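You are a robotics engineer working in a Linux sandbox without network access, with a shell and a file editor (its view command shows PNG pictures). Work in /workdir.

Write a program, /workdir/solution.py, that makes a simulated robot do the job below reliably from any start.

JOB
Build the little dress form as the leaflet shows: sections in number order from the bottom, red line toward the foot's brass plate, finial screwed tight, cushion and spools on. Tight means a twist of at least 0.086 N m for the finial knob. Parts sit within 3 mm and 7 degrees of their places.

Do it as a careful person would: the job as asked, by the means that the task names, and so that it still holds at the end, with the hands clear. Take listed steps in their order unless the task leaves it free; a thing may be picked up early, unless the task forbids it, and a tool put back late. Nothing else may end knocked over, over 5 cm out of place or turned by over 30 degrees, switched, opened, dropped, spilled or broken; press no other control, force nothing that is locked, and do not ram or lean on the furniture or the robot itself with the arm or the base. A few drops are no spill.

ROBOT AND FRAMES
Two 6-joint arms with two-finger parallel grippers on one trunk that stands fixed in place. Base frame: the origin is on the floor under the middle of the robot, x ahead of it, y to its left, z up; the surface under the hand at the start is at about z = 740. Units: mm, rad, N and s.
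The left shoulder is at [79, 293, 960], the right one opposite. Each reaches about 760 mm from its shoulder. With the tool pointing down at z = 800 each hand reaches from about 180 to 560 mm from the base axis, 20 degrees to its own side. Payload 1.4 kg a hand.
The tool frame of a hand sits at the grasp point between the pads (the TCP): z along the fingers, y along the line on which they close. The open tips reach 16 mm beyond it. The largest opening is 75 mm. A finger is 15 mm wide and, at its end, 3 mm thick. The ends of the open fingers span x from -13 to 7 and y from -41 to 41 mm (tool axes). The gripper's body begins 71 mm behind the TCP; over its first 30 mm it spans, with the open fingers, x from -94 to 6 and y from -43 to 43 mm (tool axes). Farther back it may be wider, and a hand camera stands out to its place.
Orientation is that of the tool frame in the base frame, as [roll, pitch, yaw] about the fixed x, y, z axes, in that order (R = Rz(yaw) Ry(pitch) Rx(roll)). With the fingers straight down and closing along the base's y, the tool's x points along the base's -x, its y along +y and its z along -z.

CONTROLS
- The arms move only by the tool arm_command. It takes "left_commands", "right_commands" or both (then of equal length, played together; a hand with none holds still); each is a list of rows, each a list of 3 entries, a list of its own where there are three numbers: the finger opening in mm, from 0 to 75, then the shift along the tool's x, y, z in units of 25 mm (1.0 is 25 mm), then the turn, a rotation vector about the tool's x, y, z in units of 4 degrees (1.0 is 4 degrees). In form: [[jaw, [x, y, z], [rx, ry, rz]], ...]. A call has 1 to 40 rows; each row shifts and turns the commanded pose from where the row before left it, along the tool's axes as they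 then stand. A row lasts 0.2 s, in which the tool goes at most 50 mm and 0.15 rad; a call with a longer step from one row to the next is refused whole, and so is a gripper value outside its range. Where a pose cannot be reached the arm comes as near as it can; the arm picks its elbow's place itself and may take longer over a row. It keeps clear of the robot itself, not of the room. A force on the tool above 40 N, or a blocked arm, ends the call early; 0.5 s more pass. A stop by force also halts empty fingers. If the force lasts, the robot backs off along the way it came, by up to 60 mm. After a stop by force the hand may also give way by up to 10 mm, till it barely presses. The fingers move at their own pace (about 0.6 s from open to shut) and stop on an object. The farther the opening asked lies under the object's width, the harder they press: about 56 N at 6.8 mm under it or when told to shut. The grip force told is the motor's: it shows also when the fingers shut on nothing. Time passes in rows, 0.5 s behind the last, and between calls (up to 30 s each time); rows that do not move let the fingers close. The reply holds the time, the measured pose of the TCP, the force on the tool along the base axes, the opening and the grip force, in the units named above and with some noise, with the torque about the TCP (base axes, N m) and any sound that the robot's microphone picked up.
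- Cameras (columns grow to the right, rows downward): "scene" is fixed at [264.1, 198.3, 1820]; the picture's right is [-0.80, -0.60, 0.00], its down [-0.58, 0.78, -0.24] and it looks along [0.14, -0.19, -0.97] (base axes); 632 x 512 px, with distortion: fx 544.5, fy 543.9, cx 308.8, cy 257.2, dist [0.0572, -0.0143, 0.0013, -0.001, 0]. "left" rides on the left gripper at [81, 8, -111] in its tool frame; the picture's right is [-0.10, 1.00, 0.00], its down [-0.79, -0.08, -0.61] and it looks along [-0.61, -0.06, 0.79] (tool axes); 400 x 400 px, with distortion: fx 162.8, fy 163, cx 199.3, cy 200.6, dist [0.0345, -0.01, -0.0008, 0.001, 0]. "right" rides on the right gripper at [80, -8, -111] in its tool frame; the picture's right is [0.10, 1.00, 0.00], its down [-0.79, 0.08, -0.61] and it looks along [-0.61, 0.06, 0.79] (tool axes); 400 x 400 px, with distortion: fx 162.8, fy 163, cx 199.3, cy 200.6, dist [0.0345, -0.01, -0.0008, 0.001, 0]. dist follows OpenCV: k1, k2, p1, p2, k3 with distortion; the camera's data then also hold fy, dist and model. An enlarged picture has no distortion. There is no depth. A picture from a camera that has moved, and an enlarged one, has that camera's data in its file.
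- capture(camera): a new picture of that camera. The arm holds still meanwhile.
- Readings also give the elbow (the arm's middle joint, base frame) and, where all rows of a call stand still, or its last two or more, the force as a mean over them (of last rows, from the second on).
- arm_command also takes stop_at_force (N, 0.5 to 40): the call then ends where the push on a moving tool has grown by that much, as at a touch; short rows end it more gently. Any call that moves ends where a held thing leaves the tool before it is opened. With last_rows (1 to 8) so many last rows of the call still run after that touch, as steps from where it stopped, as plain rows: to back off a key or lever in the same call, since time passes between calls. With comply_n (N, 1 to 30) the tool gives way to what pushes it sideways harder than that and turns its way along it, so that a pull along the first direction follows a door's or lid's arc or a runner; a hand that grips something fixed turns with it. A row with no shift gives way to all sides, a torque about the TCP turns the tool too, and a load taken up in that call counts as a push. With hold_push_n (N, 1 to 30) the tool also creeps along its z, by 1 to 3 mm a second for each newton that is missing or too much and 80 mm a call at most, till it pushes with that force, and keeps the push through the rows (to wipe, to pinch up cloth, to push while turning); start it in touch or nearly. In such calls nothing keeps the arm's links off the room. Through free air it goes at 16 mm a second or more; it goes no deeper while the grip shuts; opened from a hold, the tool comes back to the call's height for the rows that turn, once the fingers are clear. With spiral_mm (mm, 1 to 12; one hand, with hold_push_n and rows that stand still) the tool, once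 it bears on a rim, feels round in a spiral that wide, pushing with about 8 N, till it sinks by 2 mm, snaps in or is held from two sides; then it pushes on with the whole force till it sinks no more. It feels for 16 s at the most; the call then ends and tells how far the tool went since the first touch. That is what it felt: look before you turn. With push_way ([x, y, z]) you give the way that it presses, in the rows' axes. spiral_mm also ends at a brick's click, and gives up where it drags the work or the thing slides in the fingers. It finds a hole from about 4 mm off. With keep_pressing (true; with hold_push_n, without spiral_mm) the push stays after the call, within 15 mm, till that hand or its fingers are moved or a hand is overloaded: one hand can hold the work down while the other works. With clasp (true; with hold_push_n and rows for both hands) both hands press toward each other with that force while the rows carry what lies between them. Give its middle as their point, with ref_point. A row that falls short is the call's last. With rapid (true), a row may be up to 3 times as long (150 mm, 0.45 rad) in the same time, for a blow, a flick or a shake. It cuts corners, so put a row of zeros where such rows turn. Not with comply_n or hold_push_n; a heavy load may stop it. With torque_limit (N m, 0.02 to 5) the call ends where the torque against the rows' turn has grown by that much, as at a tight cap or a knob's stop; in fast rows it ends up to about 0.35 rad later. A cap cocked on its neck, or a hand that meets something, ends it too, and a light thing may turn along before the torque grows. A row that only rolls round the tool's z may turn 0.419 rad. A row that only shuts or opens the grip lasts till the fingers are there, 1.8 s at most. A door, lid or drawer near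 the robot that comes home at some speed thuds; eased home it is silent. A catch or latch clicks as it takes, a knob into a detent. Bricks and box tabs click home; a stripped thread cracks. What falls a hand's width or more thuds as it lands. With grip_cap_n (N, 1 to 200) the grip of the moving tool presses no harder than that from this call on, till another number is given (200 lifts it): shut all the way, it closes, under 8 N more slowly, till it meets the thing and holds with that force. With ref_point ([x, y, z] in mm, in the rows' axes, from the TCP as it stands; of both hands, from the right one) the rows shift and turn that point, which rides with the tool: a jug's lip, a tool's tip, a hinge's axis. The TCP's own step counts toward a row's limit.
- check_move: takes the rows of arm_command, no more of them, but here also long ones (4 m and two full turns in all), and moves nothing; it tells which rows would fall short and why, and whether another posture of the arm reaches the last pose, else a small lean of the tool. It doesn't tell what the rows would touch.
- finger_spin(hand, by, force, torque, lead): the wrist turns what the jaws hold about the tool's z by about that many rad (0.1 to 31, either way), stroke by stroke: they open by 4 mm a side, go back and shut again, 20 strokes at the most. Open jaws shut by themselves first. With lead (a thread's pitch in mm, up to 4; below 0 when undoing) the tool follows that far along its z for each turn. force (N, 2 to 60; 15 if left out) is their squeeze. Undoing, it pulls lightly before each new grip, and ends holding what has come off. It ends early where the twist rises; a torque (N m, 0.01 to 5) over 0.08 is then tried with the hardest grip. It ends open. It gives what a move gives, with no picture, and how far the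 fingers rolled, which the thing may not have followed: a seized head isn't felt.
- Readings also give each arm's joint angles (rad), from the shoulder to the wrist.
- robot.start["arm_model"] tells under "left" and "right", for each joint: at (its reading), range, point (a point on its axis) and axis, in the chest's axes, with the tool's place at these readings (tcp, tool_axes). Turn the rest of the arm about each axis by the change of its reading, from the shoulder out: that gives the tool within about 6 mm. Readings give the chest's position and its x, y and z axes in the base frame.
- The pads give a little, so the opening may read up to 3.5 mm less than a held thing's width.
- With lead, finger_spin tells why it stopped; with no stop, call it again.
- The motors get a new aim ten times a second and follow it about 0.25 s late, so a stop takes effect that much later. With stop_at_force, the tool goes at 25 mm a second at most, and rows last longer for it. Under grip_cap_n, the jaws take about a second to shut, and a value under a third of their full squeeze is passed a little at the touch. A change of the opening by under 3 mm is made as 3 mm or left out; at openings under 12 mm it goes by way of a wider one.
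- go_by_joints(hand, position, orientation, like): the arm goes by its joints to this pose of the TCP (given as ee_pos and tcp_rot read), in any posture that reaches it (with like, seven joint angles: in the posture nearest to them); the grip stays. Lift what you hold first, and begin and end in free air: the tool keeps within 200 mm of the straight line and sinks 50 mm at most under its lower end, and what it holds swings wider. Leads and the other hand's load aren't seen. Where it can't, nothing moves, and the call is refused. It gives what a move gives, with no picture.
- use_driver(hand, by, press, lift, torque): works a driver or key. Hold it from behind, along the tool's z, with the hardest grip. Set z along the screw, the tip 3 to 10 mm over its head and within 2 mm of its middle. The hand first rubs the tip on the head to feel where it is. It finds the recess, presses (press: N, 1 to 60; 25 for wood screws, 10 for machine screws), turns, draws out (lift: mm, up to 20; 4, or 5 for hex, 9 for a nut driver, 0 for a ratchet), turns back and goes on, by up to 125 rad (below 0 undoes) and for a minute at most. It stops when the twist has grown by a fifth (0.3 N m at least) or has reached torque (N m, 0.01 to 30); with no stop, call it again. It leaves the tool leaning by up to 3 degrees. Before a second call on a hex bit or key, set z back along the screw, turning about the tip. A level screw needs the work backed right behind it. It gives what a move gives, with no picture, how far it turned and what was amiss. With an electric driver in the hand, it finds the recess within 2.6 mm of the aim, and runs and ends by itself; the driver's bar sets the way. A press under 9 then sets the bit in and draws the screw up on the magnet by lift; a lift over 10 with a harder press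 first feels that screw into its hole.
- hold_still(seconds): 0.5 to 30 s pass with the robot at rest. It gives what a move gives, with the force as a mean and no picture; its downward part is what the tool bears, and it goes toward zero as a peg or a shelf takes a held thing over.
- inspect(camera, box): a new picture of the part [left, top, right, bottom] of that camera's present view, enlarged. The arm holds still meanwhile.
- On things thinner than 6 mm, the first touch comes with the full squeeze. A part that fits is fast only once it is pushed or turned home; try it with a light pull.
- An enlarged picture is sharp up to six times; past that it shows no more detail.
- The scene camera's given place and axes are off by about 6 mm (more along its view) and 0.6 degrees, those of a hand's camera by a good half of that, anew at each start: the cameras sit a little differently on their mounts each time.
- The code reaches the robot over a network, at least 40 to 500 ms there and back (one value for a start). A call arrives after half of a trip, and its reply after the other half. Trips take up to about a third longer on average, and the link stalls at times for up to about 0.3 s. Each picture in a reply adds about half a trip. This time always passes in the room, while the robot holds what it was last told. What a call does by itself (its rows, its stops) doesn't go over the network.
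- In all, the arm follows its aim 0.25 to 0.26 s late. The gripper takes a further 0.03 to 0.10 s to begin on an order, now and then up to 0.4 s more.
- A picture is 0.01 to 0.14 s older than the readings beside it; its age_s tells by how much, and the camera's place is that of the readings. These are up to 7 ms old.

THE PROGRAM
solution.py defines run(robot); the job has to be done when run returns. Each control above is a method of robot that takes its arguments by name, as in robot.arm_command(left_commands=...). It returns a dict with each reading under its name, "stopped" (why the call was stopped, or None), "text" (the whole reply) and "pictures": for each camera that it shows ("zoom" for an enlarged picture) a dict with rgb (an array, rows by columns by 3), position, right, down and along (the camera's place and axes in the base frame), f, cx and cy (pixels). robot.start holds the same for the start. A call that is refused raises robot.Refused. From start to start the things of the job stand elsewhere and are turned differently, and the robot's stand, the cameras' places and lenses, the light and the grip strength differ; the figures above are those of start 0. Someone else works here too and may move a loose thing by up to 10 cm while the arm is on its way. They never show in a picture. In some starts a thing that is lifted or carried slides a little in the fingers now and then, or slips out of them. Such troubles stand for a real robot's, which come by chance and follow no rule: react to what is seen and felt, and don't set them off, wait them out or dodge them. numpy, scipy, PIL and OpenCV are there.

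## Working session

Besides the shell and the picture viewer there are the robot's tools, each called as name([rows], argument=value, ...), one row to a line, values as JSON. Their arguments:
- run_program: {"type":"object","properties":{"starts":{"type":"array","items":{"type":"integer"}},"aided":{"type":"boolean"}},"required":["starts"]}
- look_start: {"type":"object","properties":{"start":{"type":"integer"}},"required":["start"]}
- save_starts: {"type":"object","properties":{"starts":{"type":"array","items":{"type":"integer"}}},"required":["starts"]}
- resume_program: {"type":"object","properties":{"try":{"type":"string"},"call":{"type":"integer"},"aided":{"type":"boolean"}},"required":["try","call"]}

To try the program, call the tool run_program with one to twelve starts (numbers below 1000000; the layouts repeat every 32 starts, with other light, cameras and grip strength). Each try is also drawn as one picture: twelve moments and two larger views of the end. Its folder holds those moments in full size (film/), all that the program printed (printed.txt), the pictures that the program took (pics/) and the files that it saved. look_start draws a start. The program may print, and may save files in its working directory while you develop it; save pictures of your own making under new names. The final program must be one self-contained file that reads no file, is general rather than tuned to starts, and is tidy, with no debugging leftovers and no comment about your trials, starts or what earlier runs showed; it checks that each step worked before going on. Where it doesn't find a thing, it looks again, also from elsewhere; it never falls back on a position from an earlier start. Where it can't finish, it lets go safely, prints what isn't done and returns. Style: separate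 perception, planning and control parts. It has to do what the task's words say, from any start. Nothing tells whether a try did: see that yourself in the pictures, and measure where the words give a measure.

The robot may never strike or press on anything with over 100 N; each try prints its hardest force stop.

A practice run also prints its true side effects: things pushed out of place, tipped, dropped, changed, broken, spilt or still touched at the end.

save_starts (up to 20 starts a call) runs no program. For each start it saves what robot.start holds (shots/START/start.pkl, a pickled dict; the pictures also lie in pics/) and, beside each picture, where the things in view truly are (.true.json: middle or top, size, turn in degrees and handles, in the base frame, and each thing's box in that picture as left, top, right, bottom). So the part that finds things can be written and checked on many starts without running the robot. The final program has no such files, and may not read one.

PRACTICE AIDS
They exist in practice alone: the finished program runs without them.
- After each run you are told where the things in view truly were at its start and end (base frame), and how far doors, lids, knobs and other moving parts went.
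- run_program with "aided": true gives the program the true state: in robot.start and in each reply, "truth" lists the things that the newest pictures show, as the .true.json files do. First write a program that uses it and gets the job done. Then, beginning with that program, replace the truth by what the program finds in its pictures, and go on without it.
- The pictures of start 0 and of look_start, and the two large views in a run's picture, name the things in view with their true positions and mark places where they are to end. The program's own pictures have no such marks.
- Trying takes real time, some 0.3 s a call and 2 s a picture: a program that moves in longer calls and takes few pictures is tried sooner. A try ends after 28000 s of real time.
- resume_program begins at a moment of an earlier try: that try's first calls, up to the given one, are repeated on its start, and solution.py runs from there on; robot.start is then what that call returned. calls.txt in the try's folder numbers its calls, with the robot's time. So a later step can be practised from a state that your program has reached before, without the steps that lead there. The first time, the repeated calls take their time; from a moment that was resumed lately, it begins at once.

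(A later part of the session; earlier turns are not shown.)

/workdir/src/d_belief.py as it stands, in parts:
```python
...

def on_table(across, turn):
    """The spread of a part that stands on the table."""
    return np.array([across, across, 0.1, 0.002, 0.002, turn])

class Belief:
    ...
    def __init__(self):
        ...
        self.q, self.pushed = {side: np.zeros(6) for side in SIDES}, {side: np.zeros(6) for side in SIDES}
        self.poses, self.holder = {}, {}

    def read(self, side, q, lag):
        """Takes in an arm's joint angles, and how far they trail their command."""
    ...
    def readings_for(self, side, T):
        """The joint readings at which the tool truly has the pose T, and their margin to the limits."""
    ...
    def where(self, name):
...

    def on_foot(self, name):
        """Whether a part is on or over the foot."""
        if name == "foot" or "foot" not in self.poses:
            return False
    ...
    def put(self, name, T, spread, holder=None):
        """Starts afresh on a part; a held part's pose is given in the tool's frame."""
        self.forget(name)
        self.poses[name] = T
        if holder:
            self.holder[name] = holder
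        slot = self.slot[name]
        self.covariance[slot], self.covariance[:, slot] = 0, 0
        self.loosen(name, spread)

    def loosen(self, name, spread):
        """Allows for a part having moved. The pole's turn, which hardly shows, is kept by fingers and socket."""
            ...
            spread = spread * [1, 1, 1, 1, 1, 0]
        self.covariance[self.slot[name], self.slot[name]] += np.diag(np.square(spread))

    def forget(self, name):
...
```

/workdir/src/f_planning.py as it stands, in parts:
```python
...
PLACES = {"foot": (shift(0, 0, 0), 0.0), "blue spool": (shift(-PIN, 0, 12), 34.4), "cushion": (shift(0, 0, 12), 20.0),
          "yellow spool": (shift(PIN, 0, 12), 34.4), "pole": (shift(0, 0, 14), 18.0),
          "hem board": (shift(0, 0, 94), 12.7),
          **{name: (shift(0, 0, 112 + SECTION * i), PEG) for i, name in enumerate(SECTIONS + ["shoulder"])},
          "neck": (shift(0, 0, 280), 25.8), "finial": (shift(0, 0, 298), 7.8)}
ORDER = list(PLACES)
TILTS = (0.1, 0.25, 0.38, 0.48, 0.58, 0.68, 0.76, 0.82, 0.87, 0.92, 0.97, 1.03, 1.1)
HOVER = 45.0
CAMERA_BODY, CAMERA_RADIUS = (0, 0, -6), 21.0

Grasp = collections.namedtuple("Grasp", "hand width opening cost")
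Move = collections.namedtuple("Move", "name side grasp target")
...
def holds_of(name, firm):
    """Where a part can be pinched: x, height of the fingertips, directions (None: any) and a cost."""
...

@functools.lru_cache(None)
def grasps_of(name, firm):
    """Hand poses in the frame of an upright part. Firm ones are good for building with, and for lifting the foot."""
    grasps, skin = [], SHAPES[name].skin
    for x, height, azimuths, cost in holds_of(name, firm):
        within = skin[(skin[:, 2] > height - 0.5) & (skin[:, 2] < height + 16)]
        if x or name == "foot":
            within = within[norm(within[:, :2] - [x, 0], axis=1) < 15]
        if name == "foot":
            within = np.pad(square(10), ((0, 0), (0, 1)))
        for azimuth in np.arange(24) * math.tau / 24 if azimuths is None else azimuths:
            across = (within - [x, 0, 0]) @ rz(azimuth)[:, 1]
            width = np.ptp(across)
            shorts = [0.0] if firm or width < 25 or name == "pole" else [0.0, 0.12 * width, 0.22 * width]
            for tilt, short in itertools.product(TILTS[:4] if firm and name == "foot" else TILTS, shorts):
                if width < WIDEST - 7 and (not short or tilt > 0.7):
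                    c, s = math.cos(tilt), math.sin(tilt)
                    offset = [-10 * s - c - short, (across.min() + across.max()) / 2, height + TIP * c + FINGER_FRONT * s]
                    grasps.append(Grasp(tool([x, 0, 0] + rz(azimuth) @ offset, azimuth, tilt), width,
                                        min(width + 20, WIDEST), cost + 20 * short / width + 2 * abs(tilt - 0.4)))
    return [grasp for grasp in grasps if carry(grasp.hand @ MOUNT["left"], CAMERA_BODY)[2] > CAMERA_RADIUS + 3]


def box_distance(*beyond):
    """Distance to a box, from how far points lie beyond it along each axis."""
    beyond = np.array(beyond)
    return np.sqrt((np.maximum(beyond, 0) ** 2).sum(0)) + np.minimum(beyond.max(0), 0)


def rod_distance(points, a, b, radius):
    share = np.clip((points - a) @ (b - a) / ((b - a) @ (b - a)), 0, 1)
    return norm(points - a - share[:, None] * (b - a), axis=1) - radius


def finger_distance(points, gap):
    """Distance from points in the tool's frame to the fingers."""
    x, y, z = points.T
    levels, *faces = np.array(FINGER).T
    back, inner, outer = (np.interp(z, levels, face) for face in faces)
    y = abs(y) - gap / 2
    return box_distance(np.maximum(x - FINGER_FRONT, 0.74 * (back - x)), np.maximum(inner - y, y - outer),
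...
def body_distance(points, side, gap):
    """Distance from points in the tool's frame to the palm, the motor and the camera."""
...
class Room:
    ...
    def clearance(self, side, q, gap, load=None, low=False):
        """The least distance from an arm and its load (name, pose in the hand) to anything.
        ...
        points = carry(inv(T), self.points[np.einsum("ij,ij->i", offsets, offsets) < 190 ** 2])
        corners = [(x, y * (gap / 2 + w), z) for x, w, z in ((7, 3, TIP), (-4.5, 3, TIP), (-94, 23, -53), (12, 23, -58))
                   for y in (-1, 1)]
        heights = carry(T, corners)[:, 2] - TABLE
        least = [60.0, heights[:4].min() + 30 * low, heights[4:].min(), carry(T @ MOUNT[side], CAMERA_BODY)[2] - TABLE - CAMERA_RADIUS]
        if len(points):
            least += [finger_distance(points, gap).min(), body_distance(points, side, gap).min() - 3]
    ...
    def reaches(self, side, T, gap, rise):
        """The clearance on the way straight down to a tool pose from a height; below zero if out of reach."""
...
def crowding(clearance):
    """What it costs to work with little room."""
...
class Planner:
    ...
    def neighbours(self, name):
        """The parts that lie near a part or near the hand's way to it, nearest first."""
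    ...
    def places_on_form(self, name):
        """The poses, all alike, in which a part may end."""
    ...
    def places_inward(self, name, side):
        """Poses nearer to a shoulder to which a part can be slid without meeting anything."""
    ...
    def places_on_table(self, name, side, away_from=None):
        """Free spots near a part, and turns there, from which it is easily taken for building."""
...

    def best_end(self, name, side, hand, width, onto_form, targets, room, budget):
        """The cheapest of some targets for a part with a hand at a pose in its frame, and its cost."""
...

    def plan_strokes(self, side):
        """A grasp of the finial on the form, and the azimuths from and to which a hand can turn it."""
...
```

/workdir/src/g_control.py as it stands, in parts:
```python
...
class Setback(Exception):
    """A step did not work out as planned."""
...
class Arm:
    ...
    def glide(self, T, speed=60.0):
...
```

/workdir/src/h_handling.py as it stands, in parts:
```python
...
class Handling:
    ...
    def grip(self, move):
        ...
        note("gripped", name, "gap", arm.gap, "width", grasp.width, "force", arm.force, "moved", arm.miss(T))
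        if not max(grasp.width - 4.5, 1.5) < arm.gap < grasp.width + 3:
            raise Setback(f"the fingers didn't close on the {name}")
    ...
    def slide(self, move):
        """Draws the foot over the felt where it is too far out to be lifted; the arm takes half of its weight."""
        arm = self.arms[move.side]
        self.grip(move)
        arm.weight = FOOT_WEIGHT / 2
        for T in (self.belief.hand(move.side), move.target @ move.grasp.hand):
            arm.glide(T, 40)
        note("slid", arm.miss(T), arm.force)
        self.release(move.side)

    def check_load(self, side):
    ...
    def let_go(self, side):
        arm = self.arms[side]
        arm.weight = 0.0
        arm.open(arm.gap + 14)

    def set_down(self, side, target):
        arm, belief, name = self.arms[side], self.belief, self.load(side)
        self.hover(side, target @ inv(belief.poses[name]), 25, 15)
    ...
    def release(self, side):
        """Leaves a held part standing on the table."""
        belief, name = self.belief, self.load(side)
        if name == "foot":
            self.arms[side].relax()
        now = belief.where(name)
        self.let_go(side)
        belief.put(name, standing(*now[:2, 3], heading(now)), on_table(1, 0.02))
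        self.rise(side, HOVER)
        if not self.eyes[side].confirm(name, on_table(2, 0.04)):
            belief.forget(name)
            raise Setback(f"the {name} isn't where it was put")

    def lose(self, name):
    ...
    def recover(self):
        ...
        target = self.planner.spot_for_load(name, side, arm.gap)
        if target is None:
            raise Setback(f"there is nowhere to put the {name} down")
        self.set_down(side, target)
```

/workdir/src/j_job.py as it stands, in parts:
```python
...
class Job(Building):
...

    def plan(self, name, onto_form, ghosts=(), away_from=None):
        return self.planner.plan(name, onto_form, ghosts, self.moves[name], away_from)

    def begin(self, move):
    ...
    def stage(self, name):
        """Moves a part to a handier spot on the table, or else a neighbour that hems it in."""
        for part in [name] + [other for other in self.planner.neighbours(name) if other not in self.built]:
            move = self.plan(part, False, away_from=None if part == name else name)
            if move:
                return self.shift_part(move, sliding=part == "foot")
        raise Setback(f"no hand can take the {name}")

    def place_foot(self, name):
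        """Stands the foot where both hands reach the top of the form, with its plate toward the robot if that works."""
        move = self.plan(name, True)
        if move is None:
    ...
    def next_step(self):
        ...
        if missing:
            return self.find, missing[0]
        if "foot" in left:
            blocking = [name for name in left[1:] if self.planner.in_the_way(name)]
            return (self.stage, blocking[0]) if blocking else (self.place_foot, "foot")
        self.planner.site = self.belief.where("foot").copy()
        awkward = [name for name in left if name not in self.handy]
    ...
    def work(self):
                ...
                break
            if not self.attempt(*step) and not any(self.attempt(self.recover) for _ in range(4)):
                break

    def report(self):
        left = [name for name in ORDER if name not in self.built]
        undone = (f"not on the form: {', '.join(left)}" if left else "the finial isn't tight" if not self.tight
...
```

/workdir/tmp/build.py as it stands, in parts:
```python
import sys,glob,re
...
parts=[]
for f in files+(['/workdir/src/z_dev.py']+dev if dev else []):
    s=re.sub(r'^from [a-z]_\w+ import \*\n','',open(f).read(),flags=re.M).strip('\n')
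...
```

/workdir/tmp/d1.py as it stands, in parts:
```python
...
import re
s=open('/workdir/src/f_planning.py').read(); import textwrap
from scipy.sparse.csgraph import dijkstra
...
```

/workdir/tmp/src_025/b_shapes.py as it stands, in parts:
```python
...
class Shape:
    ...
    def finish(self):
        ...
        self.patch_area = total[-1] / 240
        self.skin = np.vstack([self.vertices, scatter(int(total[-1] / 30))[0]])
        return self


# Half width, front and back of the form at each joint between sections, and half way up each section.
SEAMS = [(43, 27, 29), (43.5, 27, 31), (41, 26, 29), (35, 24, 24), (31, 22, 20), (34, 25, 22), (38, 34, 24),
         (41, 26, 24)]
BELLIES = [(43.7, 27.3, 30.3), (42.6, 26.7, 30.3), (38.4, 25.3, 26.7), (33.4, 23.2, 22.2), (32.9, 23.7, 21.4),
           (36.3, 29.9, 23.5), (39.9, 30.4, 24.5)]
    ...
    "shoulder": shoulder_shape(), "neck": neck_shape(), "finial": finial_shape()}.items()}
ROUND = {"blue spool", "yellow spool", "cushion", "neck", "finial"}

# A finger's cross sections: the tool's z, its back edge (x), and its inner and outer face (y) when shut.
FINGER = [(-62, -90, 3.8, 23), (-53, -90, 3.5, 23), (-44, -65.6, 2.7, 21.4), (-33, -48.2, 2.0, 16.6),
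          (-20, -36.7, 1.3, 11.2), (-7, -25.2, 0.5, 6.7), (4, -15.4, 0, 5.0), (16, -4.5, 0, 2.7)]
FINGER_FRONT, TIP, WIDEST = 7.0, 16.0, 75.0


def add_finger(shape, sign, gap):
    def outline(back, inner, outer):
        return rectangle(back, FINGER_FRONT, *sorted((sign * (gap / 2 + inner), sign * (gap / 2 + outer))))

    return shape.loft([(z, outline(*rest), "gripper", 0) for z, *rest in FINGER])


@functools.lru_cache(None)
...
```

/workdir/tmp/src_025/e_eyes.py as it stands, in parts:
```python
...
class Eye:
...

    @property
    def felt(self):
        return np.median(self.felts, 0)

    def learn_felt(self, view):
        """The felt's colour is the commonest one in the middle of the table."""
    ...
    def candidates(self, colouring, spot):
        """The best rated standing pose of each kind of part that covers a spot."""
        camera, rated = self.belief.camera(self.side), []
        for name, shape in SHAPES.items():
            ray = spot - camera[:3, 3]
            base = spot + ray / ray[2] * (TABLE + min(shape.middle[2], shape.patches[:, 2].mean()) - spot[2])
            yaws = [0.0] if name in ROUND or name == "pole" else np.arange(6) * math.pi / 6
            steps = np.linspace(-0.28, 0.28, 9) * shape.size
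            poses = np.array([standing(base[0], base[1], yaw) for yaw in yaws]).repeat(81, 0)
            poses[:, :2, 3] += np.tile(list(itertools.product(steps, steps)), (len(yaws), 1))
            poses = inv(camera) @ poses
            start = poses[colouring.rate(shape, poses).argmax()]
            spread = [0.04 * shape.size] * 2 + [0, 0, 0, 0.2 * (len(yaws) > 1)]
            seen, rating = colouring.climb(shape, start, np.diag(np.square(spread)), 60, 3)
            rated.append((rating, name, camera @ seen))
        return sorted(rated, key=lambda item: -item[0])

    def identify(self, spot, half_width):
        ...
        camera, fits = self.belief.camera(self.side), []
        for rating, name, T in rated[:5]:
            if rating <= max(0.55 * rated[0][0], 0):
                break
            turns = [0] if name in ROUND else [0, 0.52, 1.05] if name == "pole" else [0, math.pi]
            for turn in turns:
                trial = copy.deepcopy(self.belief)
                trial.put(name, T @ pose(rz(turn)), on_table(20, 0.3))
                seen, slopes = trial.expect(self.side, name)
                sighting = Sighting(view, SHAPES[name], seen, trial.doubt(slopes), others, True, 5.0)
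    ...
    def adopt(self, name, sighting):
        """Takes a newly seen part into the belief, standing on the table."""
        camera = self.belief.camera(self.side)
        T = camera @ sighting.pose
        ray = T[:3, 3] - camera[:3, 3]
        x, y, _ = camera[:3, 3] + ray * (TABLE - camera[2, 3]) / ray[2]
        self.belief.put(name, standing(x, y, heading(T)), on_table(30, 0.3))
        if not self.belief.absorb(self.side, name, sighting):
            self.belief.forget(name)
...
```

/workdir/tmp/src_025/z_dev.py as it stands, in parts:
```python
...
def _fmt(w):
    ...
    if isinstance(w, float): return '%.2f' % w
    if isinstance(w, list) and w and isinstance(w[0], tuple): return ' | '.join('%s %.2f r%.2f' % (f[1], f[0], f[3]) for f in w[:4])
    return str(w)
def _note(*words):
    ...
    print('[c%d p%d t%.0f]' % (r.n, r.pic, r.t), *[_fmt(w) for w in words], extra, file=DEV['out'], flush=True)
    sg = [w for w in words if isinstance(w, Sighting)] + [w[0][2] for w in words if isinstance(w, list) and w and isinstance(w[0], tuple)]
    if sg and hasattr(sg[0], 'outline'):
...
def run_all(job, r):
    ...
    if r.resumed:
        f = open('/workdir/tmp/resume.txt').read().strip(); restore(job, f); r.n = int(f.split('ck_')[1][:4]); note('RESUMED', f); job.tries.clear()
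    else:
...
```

```bash
cd /workdir
python3 - <<'E'
import sys; sys.path.insert(0,'tmp')
from ed import sub
# ---- shapes: rests
sub('b_shapes.py','''        self.skin = np.vstack([self.vertices, scatter(int(total[-1] / 30))[0]])
        return self
''','''        self.skin = np.vstack([self.vertices, scatter(int(total[-1] / 30))[0]])
        self.centre = self.patches.mean(0)
        return self

    def resting(self, R):
        """The pose with a turn in which the shape lies on the plane z = 0, with its middle over the origin."""
        return pose(R, [*-(R @ self.middle)[:2], -(self.vertices @ R[2]).min()])
''')
sub('b_shapes.py','''ROUND = {"blue spool", "yellow spool", "cushion", "neck", "finial"}
''','''ROUND = {"blue spool", "yellow spool", "cushion", "neck", "finial"}


def falls_of(name):
    """The poses, other than upright, in which a part can come to lie."""
    shape, either_way_up = SHAPES[name], name in ("blue spool", "yellow spool", "cushion", "pole")
    poses = [shape.resting(rx(angle)) for angle in np.radians(np.arange(0, 360, 3))]
    heights = np.array([carry(T, shape.centre)[2] for T in poses])
    stable = heights == ndimage.minimum_filter1d(heights, 9, mode="wrap")
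    last = 0 if name == "foot" else 40 if either_way_up else 60 if name in ROUND else 100
    return [poses[k] for k in np.flatnonzero(stable) if 20 <= k <= last]


FALLS = {name: falls_of(name) for name in SHAPES}
''')
# ---- belief
sub('d_belief.py','''        self.poses, self.holder = {}, {}
''','''        self.poses, self.holder, self.met = {}, {}, set()
''')
sub('d_belief.py','''        self.poses[name] = T
        if holder:
            self.holder[name] = holder
        slot = self.slot[name]
        self.covariance[slot], self.covariance[:, slot] = 0, 0
        self.loosen(name, spread)
''','''        self.poses[name] = T
        self.met.add(name)
        if holder:
            self.holder[name] = holder
        slot = self.slot[name]
        self.covariance[slot], self.covariance[:, slot] = 0, 0
        self.loosen(name, spread + FALLEN * self.fallen(name))
''')
sub('d_belief.py','''        self.covariance[self.slot[name], self.slot[name]] += np.diag(np.square(spread))
''','''        shape = SHAPES[name]
        level = adjoint(pose(self.poses[name][:3, :3].T, shape.middle) if self.fallen(name) else np.eye(4))
        self.covariance[self.slot[name], self.slot[name]] += level @ np.diag(np.square(spread)) @ level.T
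''')
sub('d_belief.py','''    def on_foot(self, name):''','''    def fallen(self, name):
        return name not in self.holder and lean(self.poses[name]) > 0.5

    def on_foot(self, name):''')
sub('d_belief.py','''        if name == "foot" or "foot" not in self.poses:''','''        if name == "foot" or "foot" not in self.poses or self.fallen(name):''')
sub('d_belief.py','''

def on_table(across, turn):''','''# How much less sure the pose of a fallen part is.
FALLEN = np.array([0, 0, 1.5, 0.08, 0.08, 0])


def on_table(across, turn):''')
# ---- eyes
sub('e_eyes.py','''        """The best rated standing pose of each kind of part that covers a spot."""
        camera, rated = self.belief.camera(self.side), []
        for name, shape in SHAPES.items():
            ray = spot - camera[:3, 3]
            base = spot + ray / ray[2] * (TABLE + min(shape.middle[2], shape.patches[:, 2].mean()) - spot[2])
            yaws = [0.0] if name in ROUND or name == "pole" else np.arange(6) * math.pi / 6
            steps = np.linspace(-0.28, 0.28, 9) * shape.size
            poses = np.array([standing(base[0], base[1], yaw) for yaw in yaws]).repeat(81, 0)
            poses[:, :2, 3] += np.tile(list(itertools.product(steps, steps)), (len(yaws), 1))
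            poses = inv(camera) @ poses
            start = poses[colouring.rate(shape, poses).argmax()]
            spread = [0.04 * shape.size] * 2 + [0, 0, 0, 0.2 * (len(yaws) > 1)]
            seen, rating = colouring.climb(shape, start, np.diag(np.square(spread)), 60, 3)
            rated.append((rating, name, camera @ seen))
        return sorted(rated, key=lambda item: -item[0])
''','''        """For each kind of part, the best rated place that covers a spot: upright, and fallen if it has been lost."""
        camera, rated = self.belief.camera(self.side), []
        lost = self.belief.met - set(self.belief.poses)
        kinds = [(name, rest) for name in lost or SHAPES for rest in [np.eye(4)] + FALLS[name] * bool(lost)]
        for name, rest in kinds:
            shape, ray = SHAPES[name], spot - camera[:3, 3]
            base = spot + ray / ray[2] * (TABLE + carry(rest, shape.centre)[2] - spot[2])
            plain = (name in ROUND or name == "pole") and abs(rest[2, 2]) > 0.99
            yaws = [0.0] if plain else np.arange(6) * math.pi / 6
            steps = np.linspace(-0.28, 0.28, 9) * shape.size
            poses = np.array([standing(base[0], base[1], yaw) for yaw in yaws]).repeat(81, 0)
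            poses[:, :2, 3] += np.tile(list(itertools.product(steps, steps)), (len(yaws), 1))
            poses = inv(camera) @ poses @ rest
            start = poses[colouring.rate(shape, poses).argmax()]
            spread = adjoint(inv(rest)) * ([0.04 * shape.size] * 2 + [0, 0, 0, 0.2 * (not plain)])
            seen, rating = colouring.climb(shape, start, spread @ spread.T, 60, 3)
            turns = [0, 0.52, 1.05] if plain and name == "pole" else [0] if plain else [0, math.pi]
            rated.append((rating, name, [camera @ seen @ inv(rest) @ pose(rz(turn)) @ rest for turn in turns]))
        return sorted(rated, key=lambda item: -item[0])
''')
sub('e_eyes.py','''        for rating, name, T in rated[:5]:
            if rating <= max(0.55 * rated[0][0], 0):
                break
            turns = [0] if name in ROUND else [0, 0.52, 1.05] if name == "pole" else [0, math.pi]
            for turn in turns:
                trial = copy.deepcopy(self.belief)
                trial.put(name, T @ pose(rz(turn)), on_table(20, 0.3))
''','''        for rating, name, poses in rated[:5]:
            if rating <= max(0.55 * rated[0][0], 0):
                break
            for T in poses:
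                trial = copy.deepcopy(self.belief)
                trial.put(name, T, on_table(20, 0.3))
''')
sub('e_eyes.py','''        """Takes a newly seen part into the belief, standing on the table."""
        camera = self.belief.camera(self.side)
        T = camera @ sighting.pose
        ray = T[:3, 3] - camera[:3, 3]
        x, y, _ = camera[:3, 3] + ray * (TABLE - camera[2, 3]) / ray[2]
        self.belief.put(name, standing(x, y, heading(T)), on_table(30, 0.3))
''','''        """Takes a newly seen part into the belief, resting on the table."""
        camera = self.belief.camera(self.side)
        T = camera @ sighting.pose
        rest = SHAPES[name].resting(T[:3, :3] if lean(T) > 0.5 else rz(heading(T)))
        ray = T[:3, 3] - camera[:3, 3]
        rest[:3, 3] = camera[:3, 3] + ray * (TABLE + rest[2, 3] - camera[2, 3]) / ray[2]
        self.belief.put(name, rest, on_table(30, 0.3))
''')
E
python3 - <<'E'
import sys; sys.path.insert(0,'/workdir/src')
from b_shapes import *
for n,v in FALLS.items(): print(n,[(round(math.degrees(math.atan2(T[2,1],T[2,2]))),round(carry(T,SHAPES[n].centre)[2],1)) for T in v], SHAPES[n].centre.round(1), SHAPES[n].middle)
E
```

```text
foot [] [ 0.4 -0.8  7.6] [ 0.   0.  23.2]
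blue spool [(90, np.float64(14.6))] [-0.1  0.  15.7] [ 0.  0. 16.]
cushion [] [-0.3  0.6  8.1] [ 0.  0. 10.]
yellow spool [(90, np.float64(14.6))] [-0.1  0.  15.7] [ 0.  0. 16.]
pole [(90, np.float64(12.4))] [ 0.2 -0.1 47. ] [ 0.    0.   46.35]
hem board [(90, np.float64(27.8)), (180, np.float64(15.6)), (-165, np.float64(15.6)), (-90, np.float64(28.2))] [-0.1  0.8 10.4] [ 0.  0. 13.]
section 1 [(90, np.float64(28.6)), (-165, np.float64(17.8)), (-84, np.float64(29.0))] [-0.3  1.2 11. ] [ 0.   0.  14.5]
section 2 [(93, np.float64(28.2)), (-165, np.float64(18.2)), (-96, np.float64(28.7))] [-0.3  1.4 10.5] [ 0.   0.  14.5]
section 3 [(96, np.float64(26.1)), (162, np.float64(19.0)), (-159, np.float64(18.5)), (-105, np.float64(25.3))] [-0.2  0.8 10.1] [ 0.   0.  14.5]
section 4 [(96, np.float64(22.8)), (159, np.float64(18.2)), (180, np.float64(18.6)), (-156, np.float64(18.3)), (-102, np.float64(22.2))] [-0.2 -0.4 10.4] [ 0.   0.  14.5]
section 5 [(81, np.float64(22.6)), (162, np.float64(16.8)), (-159, np.float64(17.4)), (-84, np.float64(22.6))] [-0.1 -1.2 11.8] [ 0.   0.  14.5]
section 6 [(168, np.float64(16.4)), (-84, np.float64(26.7))] [-0.3 -3.2 12.2] [ 0.   0.  14.5]
section 7 [(162, np.float64(17.4)), (-90, np.float64(27.2))] [-0.1 -2.7 10.7] [ 0.   0.  14.5]
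shoulder [(117, np.float64(19.6)), (-120, np.float64(21.2))] [-0.1 -0.3  9.4] [ 0.   0.  23.4]
neck [(99, np.float64(14.4)), (180, np.float64(10.0))] [-0.1  0.   8. ] [0. 0. 9.]
finial [(114, np.float64(12.9))] [-0.  -0.1  9.9] [ 0.          0.         14.43163489]
```

```bash
cd /workdir && python3 - <<'E'
import sys; sys.path.insert(0,'tmp')
from ed import sub
sub('e_eyes.py','''        kinds = [(name, rest) for name in lost or SHAPES for rest in [np.eye(4)] + FALLS[name] * bool(lost)]
        for name, rest in kinds:
''','''        for name, rest in [(name, rest) for name in SHAPES for rest in [np.eye(4)] + FALLS[name] * (name in lost)]:
''')
sub('e_eyes.py','in rated[:5]:','in rated[:8 if self.belief.met - set(self.belief.poses) else 5]:')
sub('e_eyes.py','''        lost = self.belief.met - set(self.belief.poses)
''','''        lost = self.belief.lost
''')
sub('e_eyes.py','rated[:8 if self.belief.met - set(self.belief.poses) else 5]','rated[:8 if self.belief.lost else 5]')
sub('d_belief.py','''    def fallen(self, name):''','''    @property
    def lost(self):
        return self.met - set(self.poses)

    def fallen(self, name):''')
s=open('src/f_planning.py').read()
a=s.index('@functools.lru_cache(None)\ndef grasps_of'); b=s.index('def box_distance')
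s=s[:a]+'''@functools.lru_cache(None)
def grasps_of(name, firm):
    """Hand poses in the frame of an upright part. Firm ones are good for building with, and for lifting the foot."""
    grasps, skin = [], SHAPES[name].skin
    for x, height, azimuths, cost in holds_of(name, firm):
        within = skin[(skin[:, 2] > height - 0.5) & (skin[:, 2] < height + 16)]
        if x or name == "foot":
            within = within[norm(within[:, :2] - [x, 0], axis=1) < 15]
        if name == "foot":
            within = np.pad(square(10), ((0, 0), (0, 1)))
        for azimuth in AZIMUTHS if azimuths is None else azimuths:
            across = (within - [x, 0, 0]) @ rz(azimuth)[:, 1]
            width, middle = np.ptp(across), (across.min() + across.max()) / 2
            shorts = [0.0] if firm or width < 25 or name == "pole" else [0.0, 0.12 * width, 0.22 * width]
            for tilt, short in itertools.product(TILTS[:4] if firm and name == "foot" else TILTS, shorts):
                if width < WIDEST - 7 and (not short or tilt > 0.7):
                    c, s = math.cos(tilt), math.sin(tilt)
                    offset = [-10 * s - c - short, middle, height + TIP * c + FINGER_FRONT * s]
                    grasps.append(Grasp(tool([x, 0, 0] + rz(azimuth) @ offset, azimuth, tilt), width,
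                                        min(width + 20, WIDEST), cost + 20 * short / width + 2 * abs(tilt - 0.4)))
    return [grasp for grasp in grasps if headroom(grasp.hand, grasp.opening, low=True) > 3]


def grasps_when_fallen(name, T):
    """Hand poses with level fingers, in the frame of a part that lies at a pose."""
    centre, grasps = carry(T, SHAPES[name].centre), []
    points = carry(T, SHAPES[name].skin) - centre
    axis = T[:3, 2] if abs(T[2, 2]) < 0.85 else T[:3, 0]
    for azimuth in math.atan2(axis[1], axis[0]) + AZIMUTHS[::2 if name in ROUND and T[2, 2] < -0.85 else 6]:
        along, across, _ = (points @ rz(azimuth)).T
        for x in np.ptp(along) * np.array([0, -0.2, 0.2]):
            within = across[abs(along - x) < 10]
            width, middle = np.ptp(within), (within.min() + within.max()) / 2
            for tilt, height in itertools.product((-0.7, -0.6, -0.45, -0.2, 0.1, 0.4, 0.6, 0.75, 0.88), (0, 4)):
                hand = tool(centre + rz(azimuth) @ [x, middle, height], azimuth, tilt) @ shift(-1, 0, -9)
                if width < WIDEST - 7 and headroom(shift(0, 0, -TABLE) @ hand, width + 20, low=True) > 3:
                    grasps.append(Grasp(inv(T) @ hand, width, min(width + 20, WIDEST), abs(x) / 12 + height / 4))
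    return grasps


def presses_of(name):
    """Poses of a shut hand, rolled on its side, with a fingertip just over the top of a low part."""
    top = {"cushion": 20.0, "neck": 18.0, "hem board": 18.0, **dict.fromkeys(SECTIONS, SECTION)}.get(name)
    return [Grasp(tool(rz(azimuth) @ [21 if name == "cushion" else 5, 0, top + 2.5], azimuth, tilt)
                  @ pose(rz(roll), -UP * TIP), 0.0, 0.0, 3 * tilt)
            for azimuth in AZIMUTHS for tilt in (0.9, 1.0, 1.1, 1.2) for roll in (1.57, -1.57) if top]


def headroom(T, gap, low):
    """How far a hand, at one or many poses, stays above the plane z = 0. With low, the fingertips may touch it."""
    corners = [(x, y * (gap / 2 + w), z, 1) for x, w, z in ((7, 3, TIP), (-4.5, 3, TIP), (-94, 23, -53), (12, 23, -58))
               for y in (-1, 1)] + [MOUNT[side] @ [*CAMERA_BODY, 1] for side in SIDES]
    return (T[..., 2, :] @ np.array(corners).T + ([30 * low] * 4 + [0] * 4 + [-CAMERA_DEPTH] * 2)).min(-1)


'''+s[b:]
open('src/f_planning.py','w').write(s)
sub('f_planning.py','''HOVER = 45.0
CAMERA_BODY, CAMERA_RADIUS = (0, 0, -6), 21.0
''','''AZIMUTHS = np.arange(24) * math.tau / 24
HOVER = 45.0
# The middle of a wrist camera's housing, and how far that stands out sideways and downward.
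CAMERA_BODY, CAMERA_RADIUS, CAMERA_DEPTH = (0, 0, -6), 21.0, 17.0
''')
sub('f_planning.py','''        corners = [(x, y * (gap / 2 + w), z) for x, w, z in ((7, 3, TIP), (-4.5, 3, TIP), (-94, 23, -53), (12, 23, -58))
                   for y in (-1, 1)]
        heights = carry(T, corners)[:, 2] - TABLE
        least = [60.0, heights[:4].min() + 30 * low, heights[4:].min(), carry(T @ MOUNT[side], CAMERA_BODY)[2] - TABLE - CAMERA_RADIUS]
''','''        least = [60.0, headroom(shift(0, 0, -TABLE) @ T, gap, low)]
''')
s=open('src/f_planning.py').read()
a=s.index('    def best_end('); b=s.index('    def plan_strokes')
s=s[:a]+'''    def places_leaning(self, name, side):
        """Ways to put down a part that isn't upright; best are those from which it drops onto its underside."""
        shape, up = SHAPES[name], self.belief.where(name)[2, :3]
        upside_down, rests = up[2] < -0.85, []
        for azimuth in math.atan2(up[1], up[0]) + AZIMUTHS[::2 if upside_down else 24]:
            for slant in (0.0, 0.25, 0.5, 0.75, 1.0, 1.15, 1.3, 1.55, math.acos(np.clip(up[2], -1, 1))):
                rest = shape.resting(ry(-slant) @ rz(-azimuth))
                corners = carry(rest, shape.vertices)
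                rights = not slant or carry(rest, shape.centre)[0] > corners[corners[:, 2].argmin(), 0] + 2
                rests.append((rest, 4 * slant if rights else 8 + 2 * abs(slant - 1.55)))
        return [(spot @ rest, 0.3 * cost + extra)
                for spot, cost in self.places_on_table(name, side)[:36] for rest, extra in rests]

    def choices(self, name, way, side, away_from):
        """The grasps, and the targets with their costs, for a way of moving a part."""
        if way == "fit":
            return grasps_of(name, True), self.places_on_form(name)
        if self.belief.fallen(name):
            return grasps_when_fallen(name, self.belief.where(name)), self.places_leaning(name, side) * (way == "lift")
        if way == "slide":
            return grasps_of(name, False) if name == "foot" else presses_of(name), self.places_inward(name, side)
        return grasps_of(name, False), [] if name == "foot" else self.places_on_table(name, side, away_from)

    def best_end(self, name, side, hand, width, fitting, targets, room, budget):
        """The cheapest of some targets for a part with a hand at a pose in its frame, and its cost."""
        rise = PLACES[name][1] + 14 if fitting and name != "foot" else 25
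        ends, best = [], None
        heights = headroom(shift(0, 0, -TABLE) @ np.array([target for target, _ in targets]) @ hand, width + 12, True)
        for (target, cost), height in zip(targets, heights):
            if height < 3 or cost > budget or len(ends) > 40:
                continue
            q, margin = joints(side, shift(0, 0, rise) @ target @ hand)
            if fitting and name == "finial":
                margin = min(margin, joints(side, target @ pose(rz(-1.2), UP * rise) @ hand)[1])
            if margin > 0.02:
                tight = joints(side, shift(0, 0, rise + 25) @ target @ hand)[1] < 0.05
                ends.append((cost + 0.15 * q[5] ** 2 + 0.3 / (margin + 0.1) + 1.5 * tight, target))
        for cost, target in sorted(ends, key=lambda end: end[0])[:12]:
            if cost + 0.2 > budget:
                break
            cost += crowding(room.reaches(side, target @ hand, width + 12, rise))
            if cost < budget:
                best, budget = target, cost
        return best, budget

    def plan(self, name, way, ghosts=(), shunned=(), away_from=None):
        """The best move to "fit" a part, or to "lift" or "slide" it to a handier spot; None if there is none."""
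        now, skin = self.belief.where(name), SHAPES[name].skin
        room, best, best_cost = self.room(name, ghosts=ghosts), None, math.inf
        below = [ghost for ghost in ghosts if ORDER.index(ghost) < ORDER.index(name)]
        goal_room = self.room(name, ghosts=below) if way == "fit" else room
        for side in SIDES:
            grasps, targets = self.choices(name, way, side, away_from)
            targets, options = sorted(targets, key=lambda target: target[1]), []
            for grasp in grasps if targets else []:
                q, margin = joints(side, shift(*(SHOULDER[side] - now[:3, 3]) * [0.02, 0.02, 0]) @ now @ grasp.hand)
                if margin > 0:
                    again = sum(side == other.side and norm(grasp.hand[:3, :3] - other.grasp.hand[:3, :3]) < 0.3
                                for other in shunned)
                    options.append((grasp.cost + 0.15 * q[5] ** 2 + 0.2 / (margin + 0.1) + 2 * again, grasp))
            for cost, grasp in sorted(options, key=lambda option: option[0]):
                if cost + targets[0][1] + 0.6 > best_cost:
                    break
                points = carry(inv(grasp.hand), skin)
                if min(finger_distance(points, grasp.opening).min() - 0.5,
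                       body_distance(points, side, grasp.opening).min() - 5) < 0:
                    continue
                cost += crowding(room.reaches(side, now @ grasp.hand, grasp.opening, HOVER))
                if cost + targets[0][1] < best_cost:
                    target, extra = self.best_end(name, side, grasp.hand, grasp.width, way == "fit", targets,
                                                  goal_room, best_cost - cost)
                    if target is not None:
                        best, best_cost = Move(name, side, grasp, target), cost + extra
        note("plan", name, way, best and best.side, best_cost, best and math.acos(-(now @ best.grasp.hand)[2, 2]), best and lean(best.target))
        return best

    def spot_for_load(self, name, side, gap):
        """Where on the table to put a part as it now sits in a hand; None if nowhere."""
        targets = sorted(self.places_on_table(name, side) + self.places_leaning(name, side), key=lambda end: end[1])
        hand = inv(self.belief.poses[name])
        return self.best_end(name, side, hand, gap, False, targets, self.room(), math.inf)[0] if targets else None

'''+s[b:]
open('src/f_planning.py','w').write(s)

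# ---- handling
sub('h_handling.py','''        if not max(grasp.width - 4.5, 1.5) < arm.gap < grasp.width + 3:''','''        if not 0.85 * grasp.width - 2 < arm.gap < 1.05 * grasp.width + 2.5:''')
sub('h_handling.py','''        """Draws the foot over the felt where it is too far out to be lifted; the arm takes half of its weight."""
        arm = self.arms[move.side]
        self.grip(move)
        arm.weight = FOOT_WEIGHT / 2
        for T in (self.belief.hand(move.side), move.target @ move.grasp.hand):
            arm.glide(T, 40)
        note("slid", arm.miss(T), arm.force)
        self.release(move.side)
''','''        """Draws a part that lies too far out over the felt: the foot half lifted, others under a fingertip."""
        name, side, grasp = move.name, move.side, move.grasp
        arm, T = self.arms[side], self.belief.where(name) @ grasp.hand
        if grasp.width:
            self.grip(move)
        else:
            arm.settle(shift(0, 0, 14) @ T, 2.0, 3.0)
            arm.glide(T, 25)
            self.belief.put(name, inv(grasp.hand), IN_HAND, side)
        arm.weight = FOOT_WEIGHT / 2 if grasp.width else -2.5
        arm.glide(T, 25)
        arm.glide(move.target @ grasp.hand, 35)
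        note("slid", arm.miss(move.target @ grasp.hand), arm.force)
        self.release(side)
''')
sub('h_handling.py','''        arm = self.arms[side]
        arm.weight = 0.0
        arm.open(arm.gap + 14)
''','''        arm = self.arms[side]
        if arm.weight:
            arm.relax()
        if arm.gap > 1.5:
            arm.open(arm.gap + 14)
''')
sub('h_handling.py','''        """Leaves a held part standing on the table."""
        belief, name = self.belief, self.load(side)
        if name == "foot":
            self.arms[side].relax()
        now = belief.where(name)
        self.let_go(side)
        belief.put(name, standing(*now[:2, 3], heading(now)), on_table(1, 0.02))
        self.rise(side, HOVER)
        if not self.eyes[side].confirm(name, on_table(2, 0.04)):
            belief.forget(name)
            raise Setback(f"the {name} isn't where it was put")
''','''        """Leaves a held part on the table, and sees how it has come to rest."""
        belief, name = self.belief, self.load(side)
        now = belief.where(name)
        self.let_go(side)
        belief.put(name, standing(*now[:2, 3], heading(now)), on_table(1, 0.02))
        self.rise(side, HOVER)
        if lean(now) > 0.15 or not self.eyes[side].confirm(name, on_table(2, 0.04)):
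            belief.forget(name)
            self.eyes[side].sweep(self.built)
''')
sub('h_handling.py','''        if target is None:
            raise Setback(f"there is nowhere to put the {name} down")
        self.set_down(side, target)''','''        if target is None:
            return self.unload(side)
        self.set_down(side, target)

    def unload(self, side):
        """The last resort: lowers a load straight down till it all but touches something, and lets go."""
        now = self.belief.hand(side)
        poses = [shift(0, 0, -depth) @ now for depth in range(0, 400, 2)]
        free = list(itertools.takewhile(lambda T: self.belief.readings_for(side, T)[1] > 0.01
                                        and self.clearance(side, self.belief.readings_for(side, T)[0]) > 1, poses))
        if free:
            self.arms[side].glide(free[-1], 40)
        self.let_go(side)
        self.belief.forget(self.load(side))
        self.rise(side, HOVER)''')
# ---- job
sub('j_job.py','''    def plan(self, name, onto_form, ghosts=(), away_from=None):
        return self.planner.plan(name, onto_form, ghosts, self.moves[name], away_from)
''','''    def plan(self, name, way, ghosts=(), away_from=None):
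        return self.planner.plan(name, way, ghosts, self.moves[name], away_from)
''')
sub('j_job.py','''        """Moves a part to a handier spot on the table, or else a neighbour that hems it in."""
        for part in [name] + [other for other in self.planner.neighbours(name) if other not in self.built]:
            move = self.plan(part, False, away_from=None if part == name else name)
            if move:
                return self.shift_part(move, sliding=part == "foot")
''','''        """Stands a part on a handier spot of the table, or else moves a neighbour that hems it in."""
        parts = [name] + [other for other in self.planner.neighbours(name) if other not in self.built]
        for part, way in itertools.product(parts, ("lift", "slide")):
            move = self.plan(part, way, away_from=None if part == name else name)
            if move:
                return self.shift_part(move, way == "slide")
''')
sub('j_job.py','self.plan(name, True','self.plan(name, "fit"',3)
sub('j_job.py','''            return self.find, missing[0]
''','''            return self.find, missing[0]
        fallen = [name for name in left if self.belief.fallen(name)]
        if fallen:
            return self.stage, fallen[0]
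''')
sub('j_job.py','''            if not self.attempt(*step) and not any(self.attempt(self.recover) for _ in range(4)):
                break
''','''            if not self.attempt(*step) and not any(self.attempt(self.recover) for _ in range(4)):
                break
        if self.busy and self.load(self.busy):
            self.attempt(self.unload, self.busy)
''')
sub('z_dev.py',"isinstance(w[0], tuple): return","isinstance(w[0], tuple) and len(w[0]) == 4: return")
sub('z_dev.py',"and w and isinstance(w[0], tuple)]","and w and isinstance(w[0], tuple) and len(w[0]) == 4]")
E
cat > tmp/t_plan.py <<'E'
import sys,time; sys.path.insert(0,'/workdir/tmp')
from replay import *
job,r,Z=load('024/9',130,quiet=False)
from j_job import *
b=job.belief; b.met=set(b.poses)
print({n:b.where(n)[:2,3].round().tolist() for n in b.poses})
for name in ('pole','blue spool','neck','finial','section 3','shoulder','hem board'):
    keep=b.poses[name].copy()
    for rest in FALLS[name]:
        for yaw in (0,2):
            b.put(name,standing(*keep[:2,3],yaw)@rest,on_table(1,0.02)); t=time.time()
            print(name,round(math.degrees(math.atan2(rest[2,1],rest[2,2]))),end=' '); m=job.plan(name,'lift'); print('   %.1fs'%(time.time()-t)) if time.time()-t>3 else None
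    b.put(name,keep,on_table(1,0.02))
E
python3 tmp/t_plan.py
```

```text
{'section 4': [361.0, 420.0], 'section 2': [276.0, 185.0], 'section 6': [449.0, 337.0], 'finial': [404.0, -5.0], 'cushion': [623.0, 312.0], 'shoulder': [474.0, 188.0], 'foot': [525.0, 39.0], 'section 5': [515.0, -77.0], 'yellow spool': [591.0, -112.0], 'pole': [263.0, 274.0], 'section 1': [460.0, -271.0], 'section 7': [396.0, -144.0], 'blue spool': [311.0, -271.0], 'neck': [269.0, -177.0], 'hem board': [421.0, -420.0], 'section 3': [360.0, 260.0]}
pole 90 [c113 p65 t0] plan pole lift right 5.76 0.88 0.00 
pole 90 [c113 p65 t0] plan pole lift left 11.15 0.20 1.57 
blue spool 90 [c113 p65 t0] plan blue spool lift right 3.73 0.45 0.25 
blue spool 90 [c113 p65 t0] plan blue spool lift right 5.26 0.20 0.50 
neck 99 [c113 p65 t0] plan neck lift right 5.32 0.75 0.50 
neck 99 [c113 p65 t0] plan neck lift right 5.21 0.20 0.75 
neck 180 [c113 p65 t0] plan neck lift right 13.39 0.10 3.14 
   3.0s
neck 180 [c113 p65 t0] plan neck lift right 13.32 0.10 3.14 
finial 114 [c113 p65 t0] plan finial lift right 6.80 0.60 0.75 
finial 114 [c113 p65 t0] plan finial lift right 9.80 0.40 1.99 
section 3 96 [c113 p65 t0] plan section 3 lift left 6.24 0.10 0.75 
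section 3 96 [c113 p65 t0] plan section 3 lift left 5.98 0.60 0.75 
section 3 162 [c113 p65 t0] plan section 3 lift left 12.60 0.10 2.83 
section 3 162 [c113 p65 t0] plan section 3 lift left 12.83 0.45 1.55 
section 3 -159 [c113 p65 t0] plan section 3 lift left 12.56 0.10 2.78 
section 3 -159 [c113 p65 t0] plan section 3 lift left 11.99 0.88 1.55 
section 3 -105 [c113 p65 t0] plan section 3 lift left 6.62 0.10 1.00 
section 3 -105 [c113 p65 t0] plan section 3 lift left 6.48 0.40 0.75 
shoulder 117 [c113 p65 t0] plan shoulder lift left 8.08 0.40 1.00 
shoulder 117 [c113 p65 t0] plan shoulder lift left 7.43 0.40 1.00 
shoulder -120 [c113 p65 t0] plan shoulder lift left 7.91 0.40 1.00 
shoulder -120 [c113 p65 t0] plan shoulder lift left 8.78 0.10 1.00 
hem board 90 [c113 p65 t0] plan hem board lift right 4.74 0.40 0.75 
hem board 90 [c113 p65 t0] plan hem board lift right 4.23 0.10 0.50 
hem board 180 [c113 p65 t0] plan hem board lift right 9.81 0.88 1.30 
hem board 180 [c113 p65 t0] plan hem board lift right 11.27 0.75 1.55 
hem board -165 [c113 p65 t0] plan hem board lift right 9.81 0.88 1.30 
hem board -165 [c113 p65 t0] plan hem board lift right 11.55 0.75 1.55 
hem board -90 [c113 p65 t0] plan hem board lift right 4.01 0.10 0.50 
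hem board -90 [c113 p65 t0] plan hem board lift right 4.81 0.40 0.75 
```

```bash
cd /workdir && python3 - <<'E'
import sys; sys.path.insert(0,'tmp')
from ed import sub
sub('f_planning.py','''        upside_down, rests = up[2] < -0.85, []
        for azimuth in math.atan2(up[1], up[0]) + AZIMUTHS[::2 if upside_down else 24]:
            for slant in (0.0, 0.25, 0.5, 0.75, 1.0, 1.15, 1.3, 1.55, math.acos(np.clip(up[2], -1, 1))):
''','''        now, rests = lean(self.belief.where(name)), []
        for azimuth in math.atan2(up[1], up[0]) + AZIMUTHS[::2 if now > 2.6 else 24]:
            for slant in (0.0, 0.25, 0.5, 0.75, 1.0, 1.15, 1.3, 1.5, 1.75, now):
''')
sub('f_planning.py','''4 * slant if rights else 8 + 2 * abs(slant - 1.55)))''','''5 * slant if rights else 14 + 3 * abs(slant - 1.4) + 10 * (slant > now - 1)))''')
E
python3 tmp/t_plan.py | cut -c1-90 | sed 's/\[c113 p65 t0\] plan//' | head -24; python3 tmp/build.py tmp/main_all.py
```

```text
{'section 4': [361.0, 420.0], 'section 2': [276.0, 185.0], 'section 6': [449.0, 337.0], 'f
pole 90  pole lift right 5.76 0.88 0.00 
pole 90  pole lift left 12.72 0.20 1.57 
blue spool 90  blue spool lift right 3.98 0.45 0.25 
blue spool 90  blue spool lift right 5.76 0.20 0.50 
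neck 99  neck lift right 5.82 0.75 0.50 
neck 99  neck lift right 5.96 0.20 0.75 
neck 180  neck lift right 12.33 0.60 1.75 
   3.2s
neck 180  neck lift right 13.21 0.75 1.75 
   3.4s
finial 114  finial lift right 7.55 0.60 0.75 
finial 114  finial lift right 11.79 0.40 1.99 
section 3 96  section 3 lift left 6.99 0.10 0.75 
section 3 96  section 3 lift left 6.73 0.60 0.75 
section 3 162  section 3 lift left 13.82 0.10 1.75 
section 3 162  section 3 lift left 13.78 0.10 1.75 
section 3 -159  section 3 lift left 18.20 0.20 1.75 
section 3 -159  section 3 lift left 18.49 0.88 1.50 
section 3 -105  section 3 lift left 7.62 0.10 1.00 
section 3 -105  section 3 lift left 7.23 0.40 0.75 
shoulder 117  shoulder lift left 9.08 0.40 1.00 
shoulder 117  shoulder lift left 8.43 0.40 1.00 
shoulder -120  shoulder lift left 8.91 0.40 1.00 
2414 lines
```

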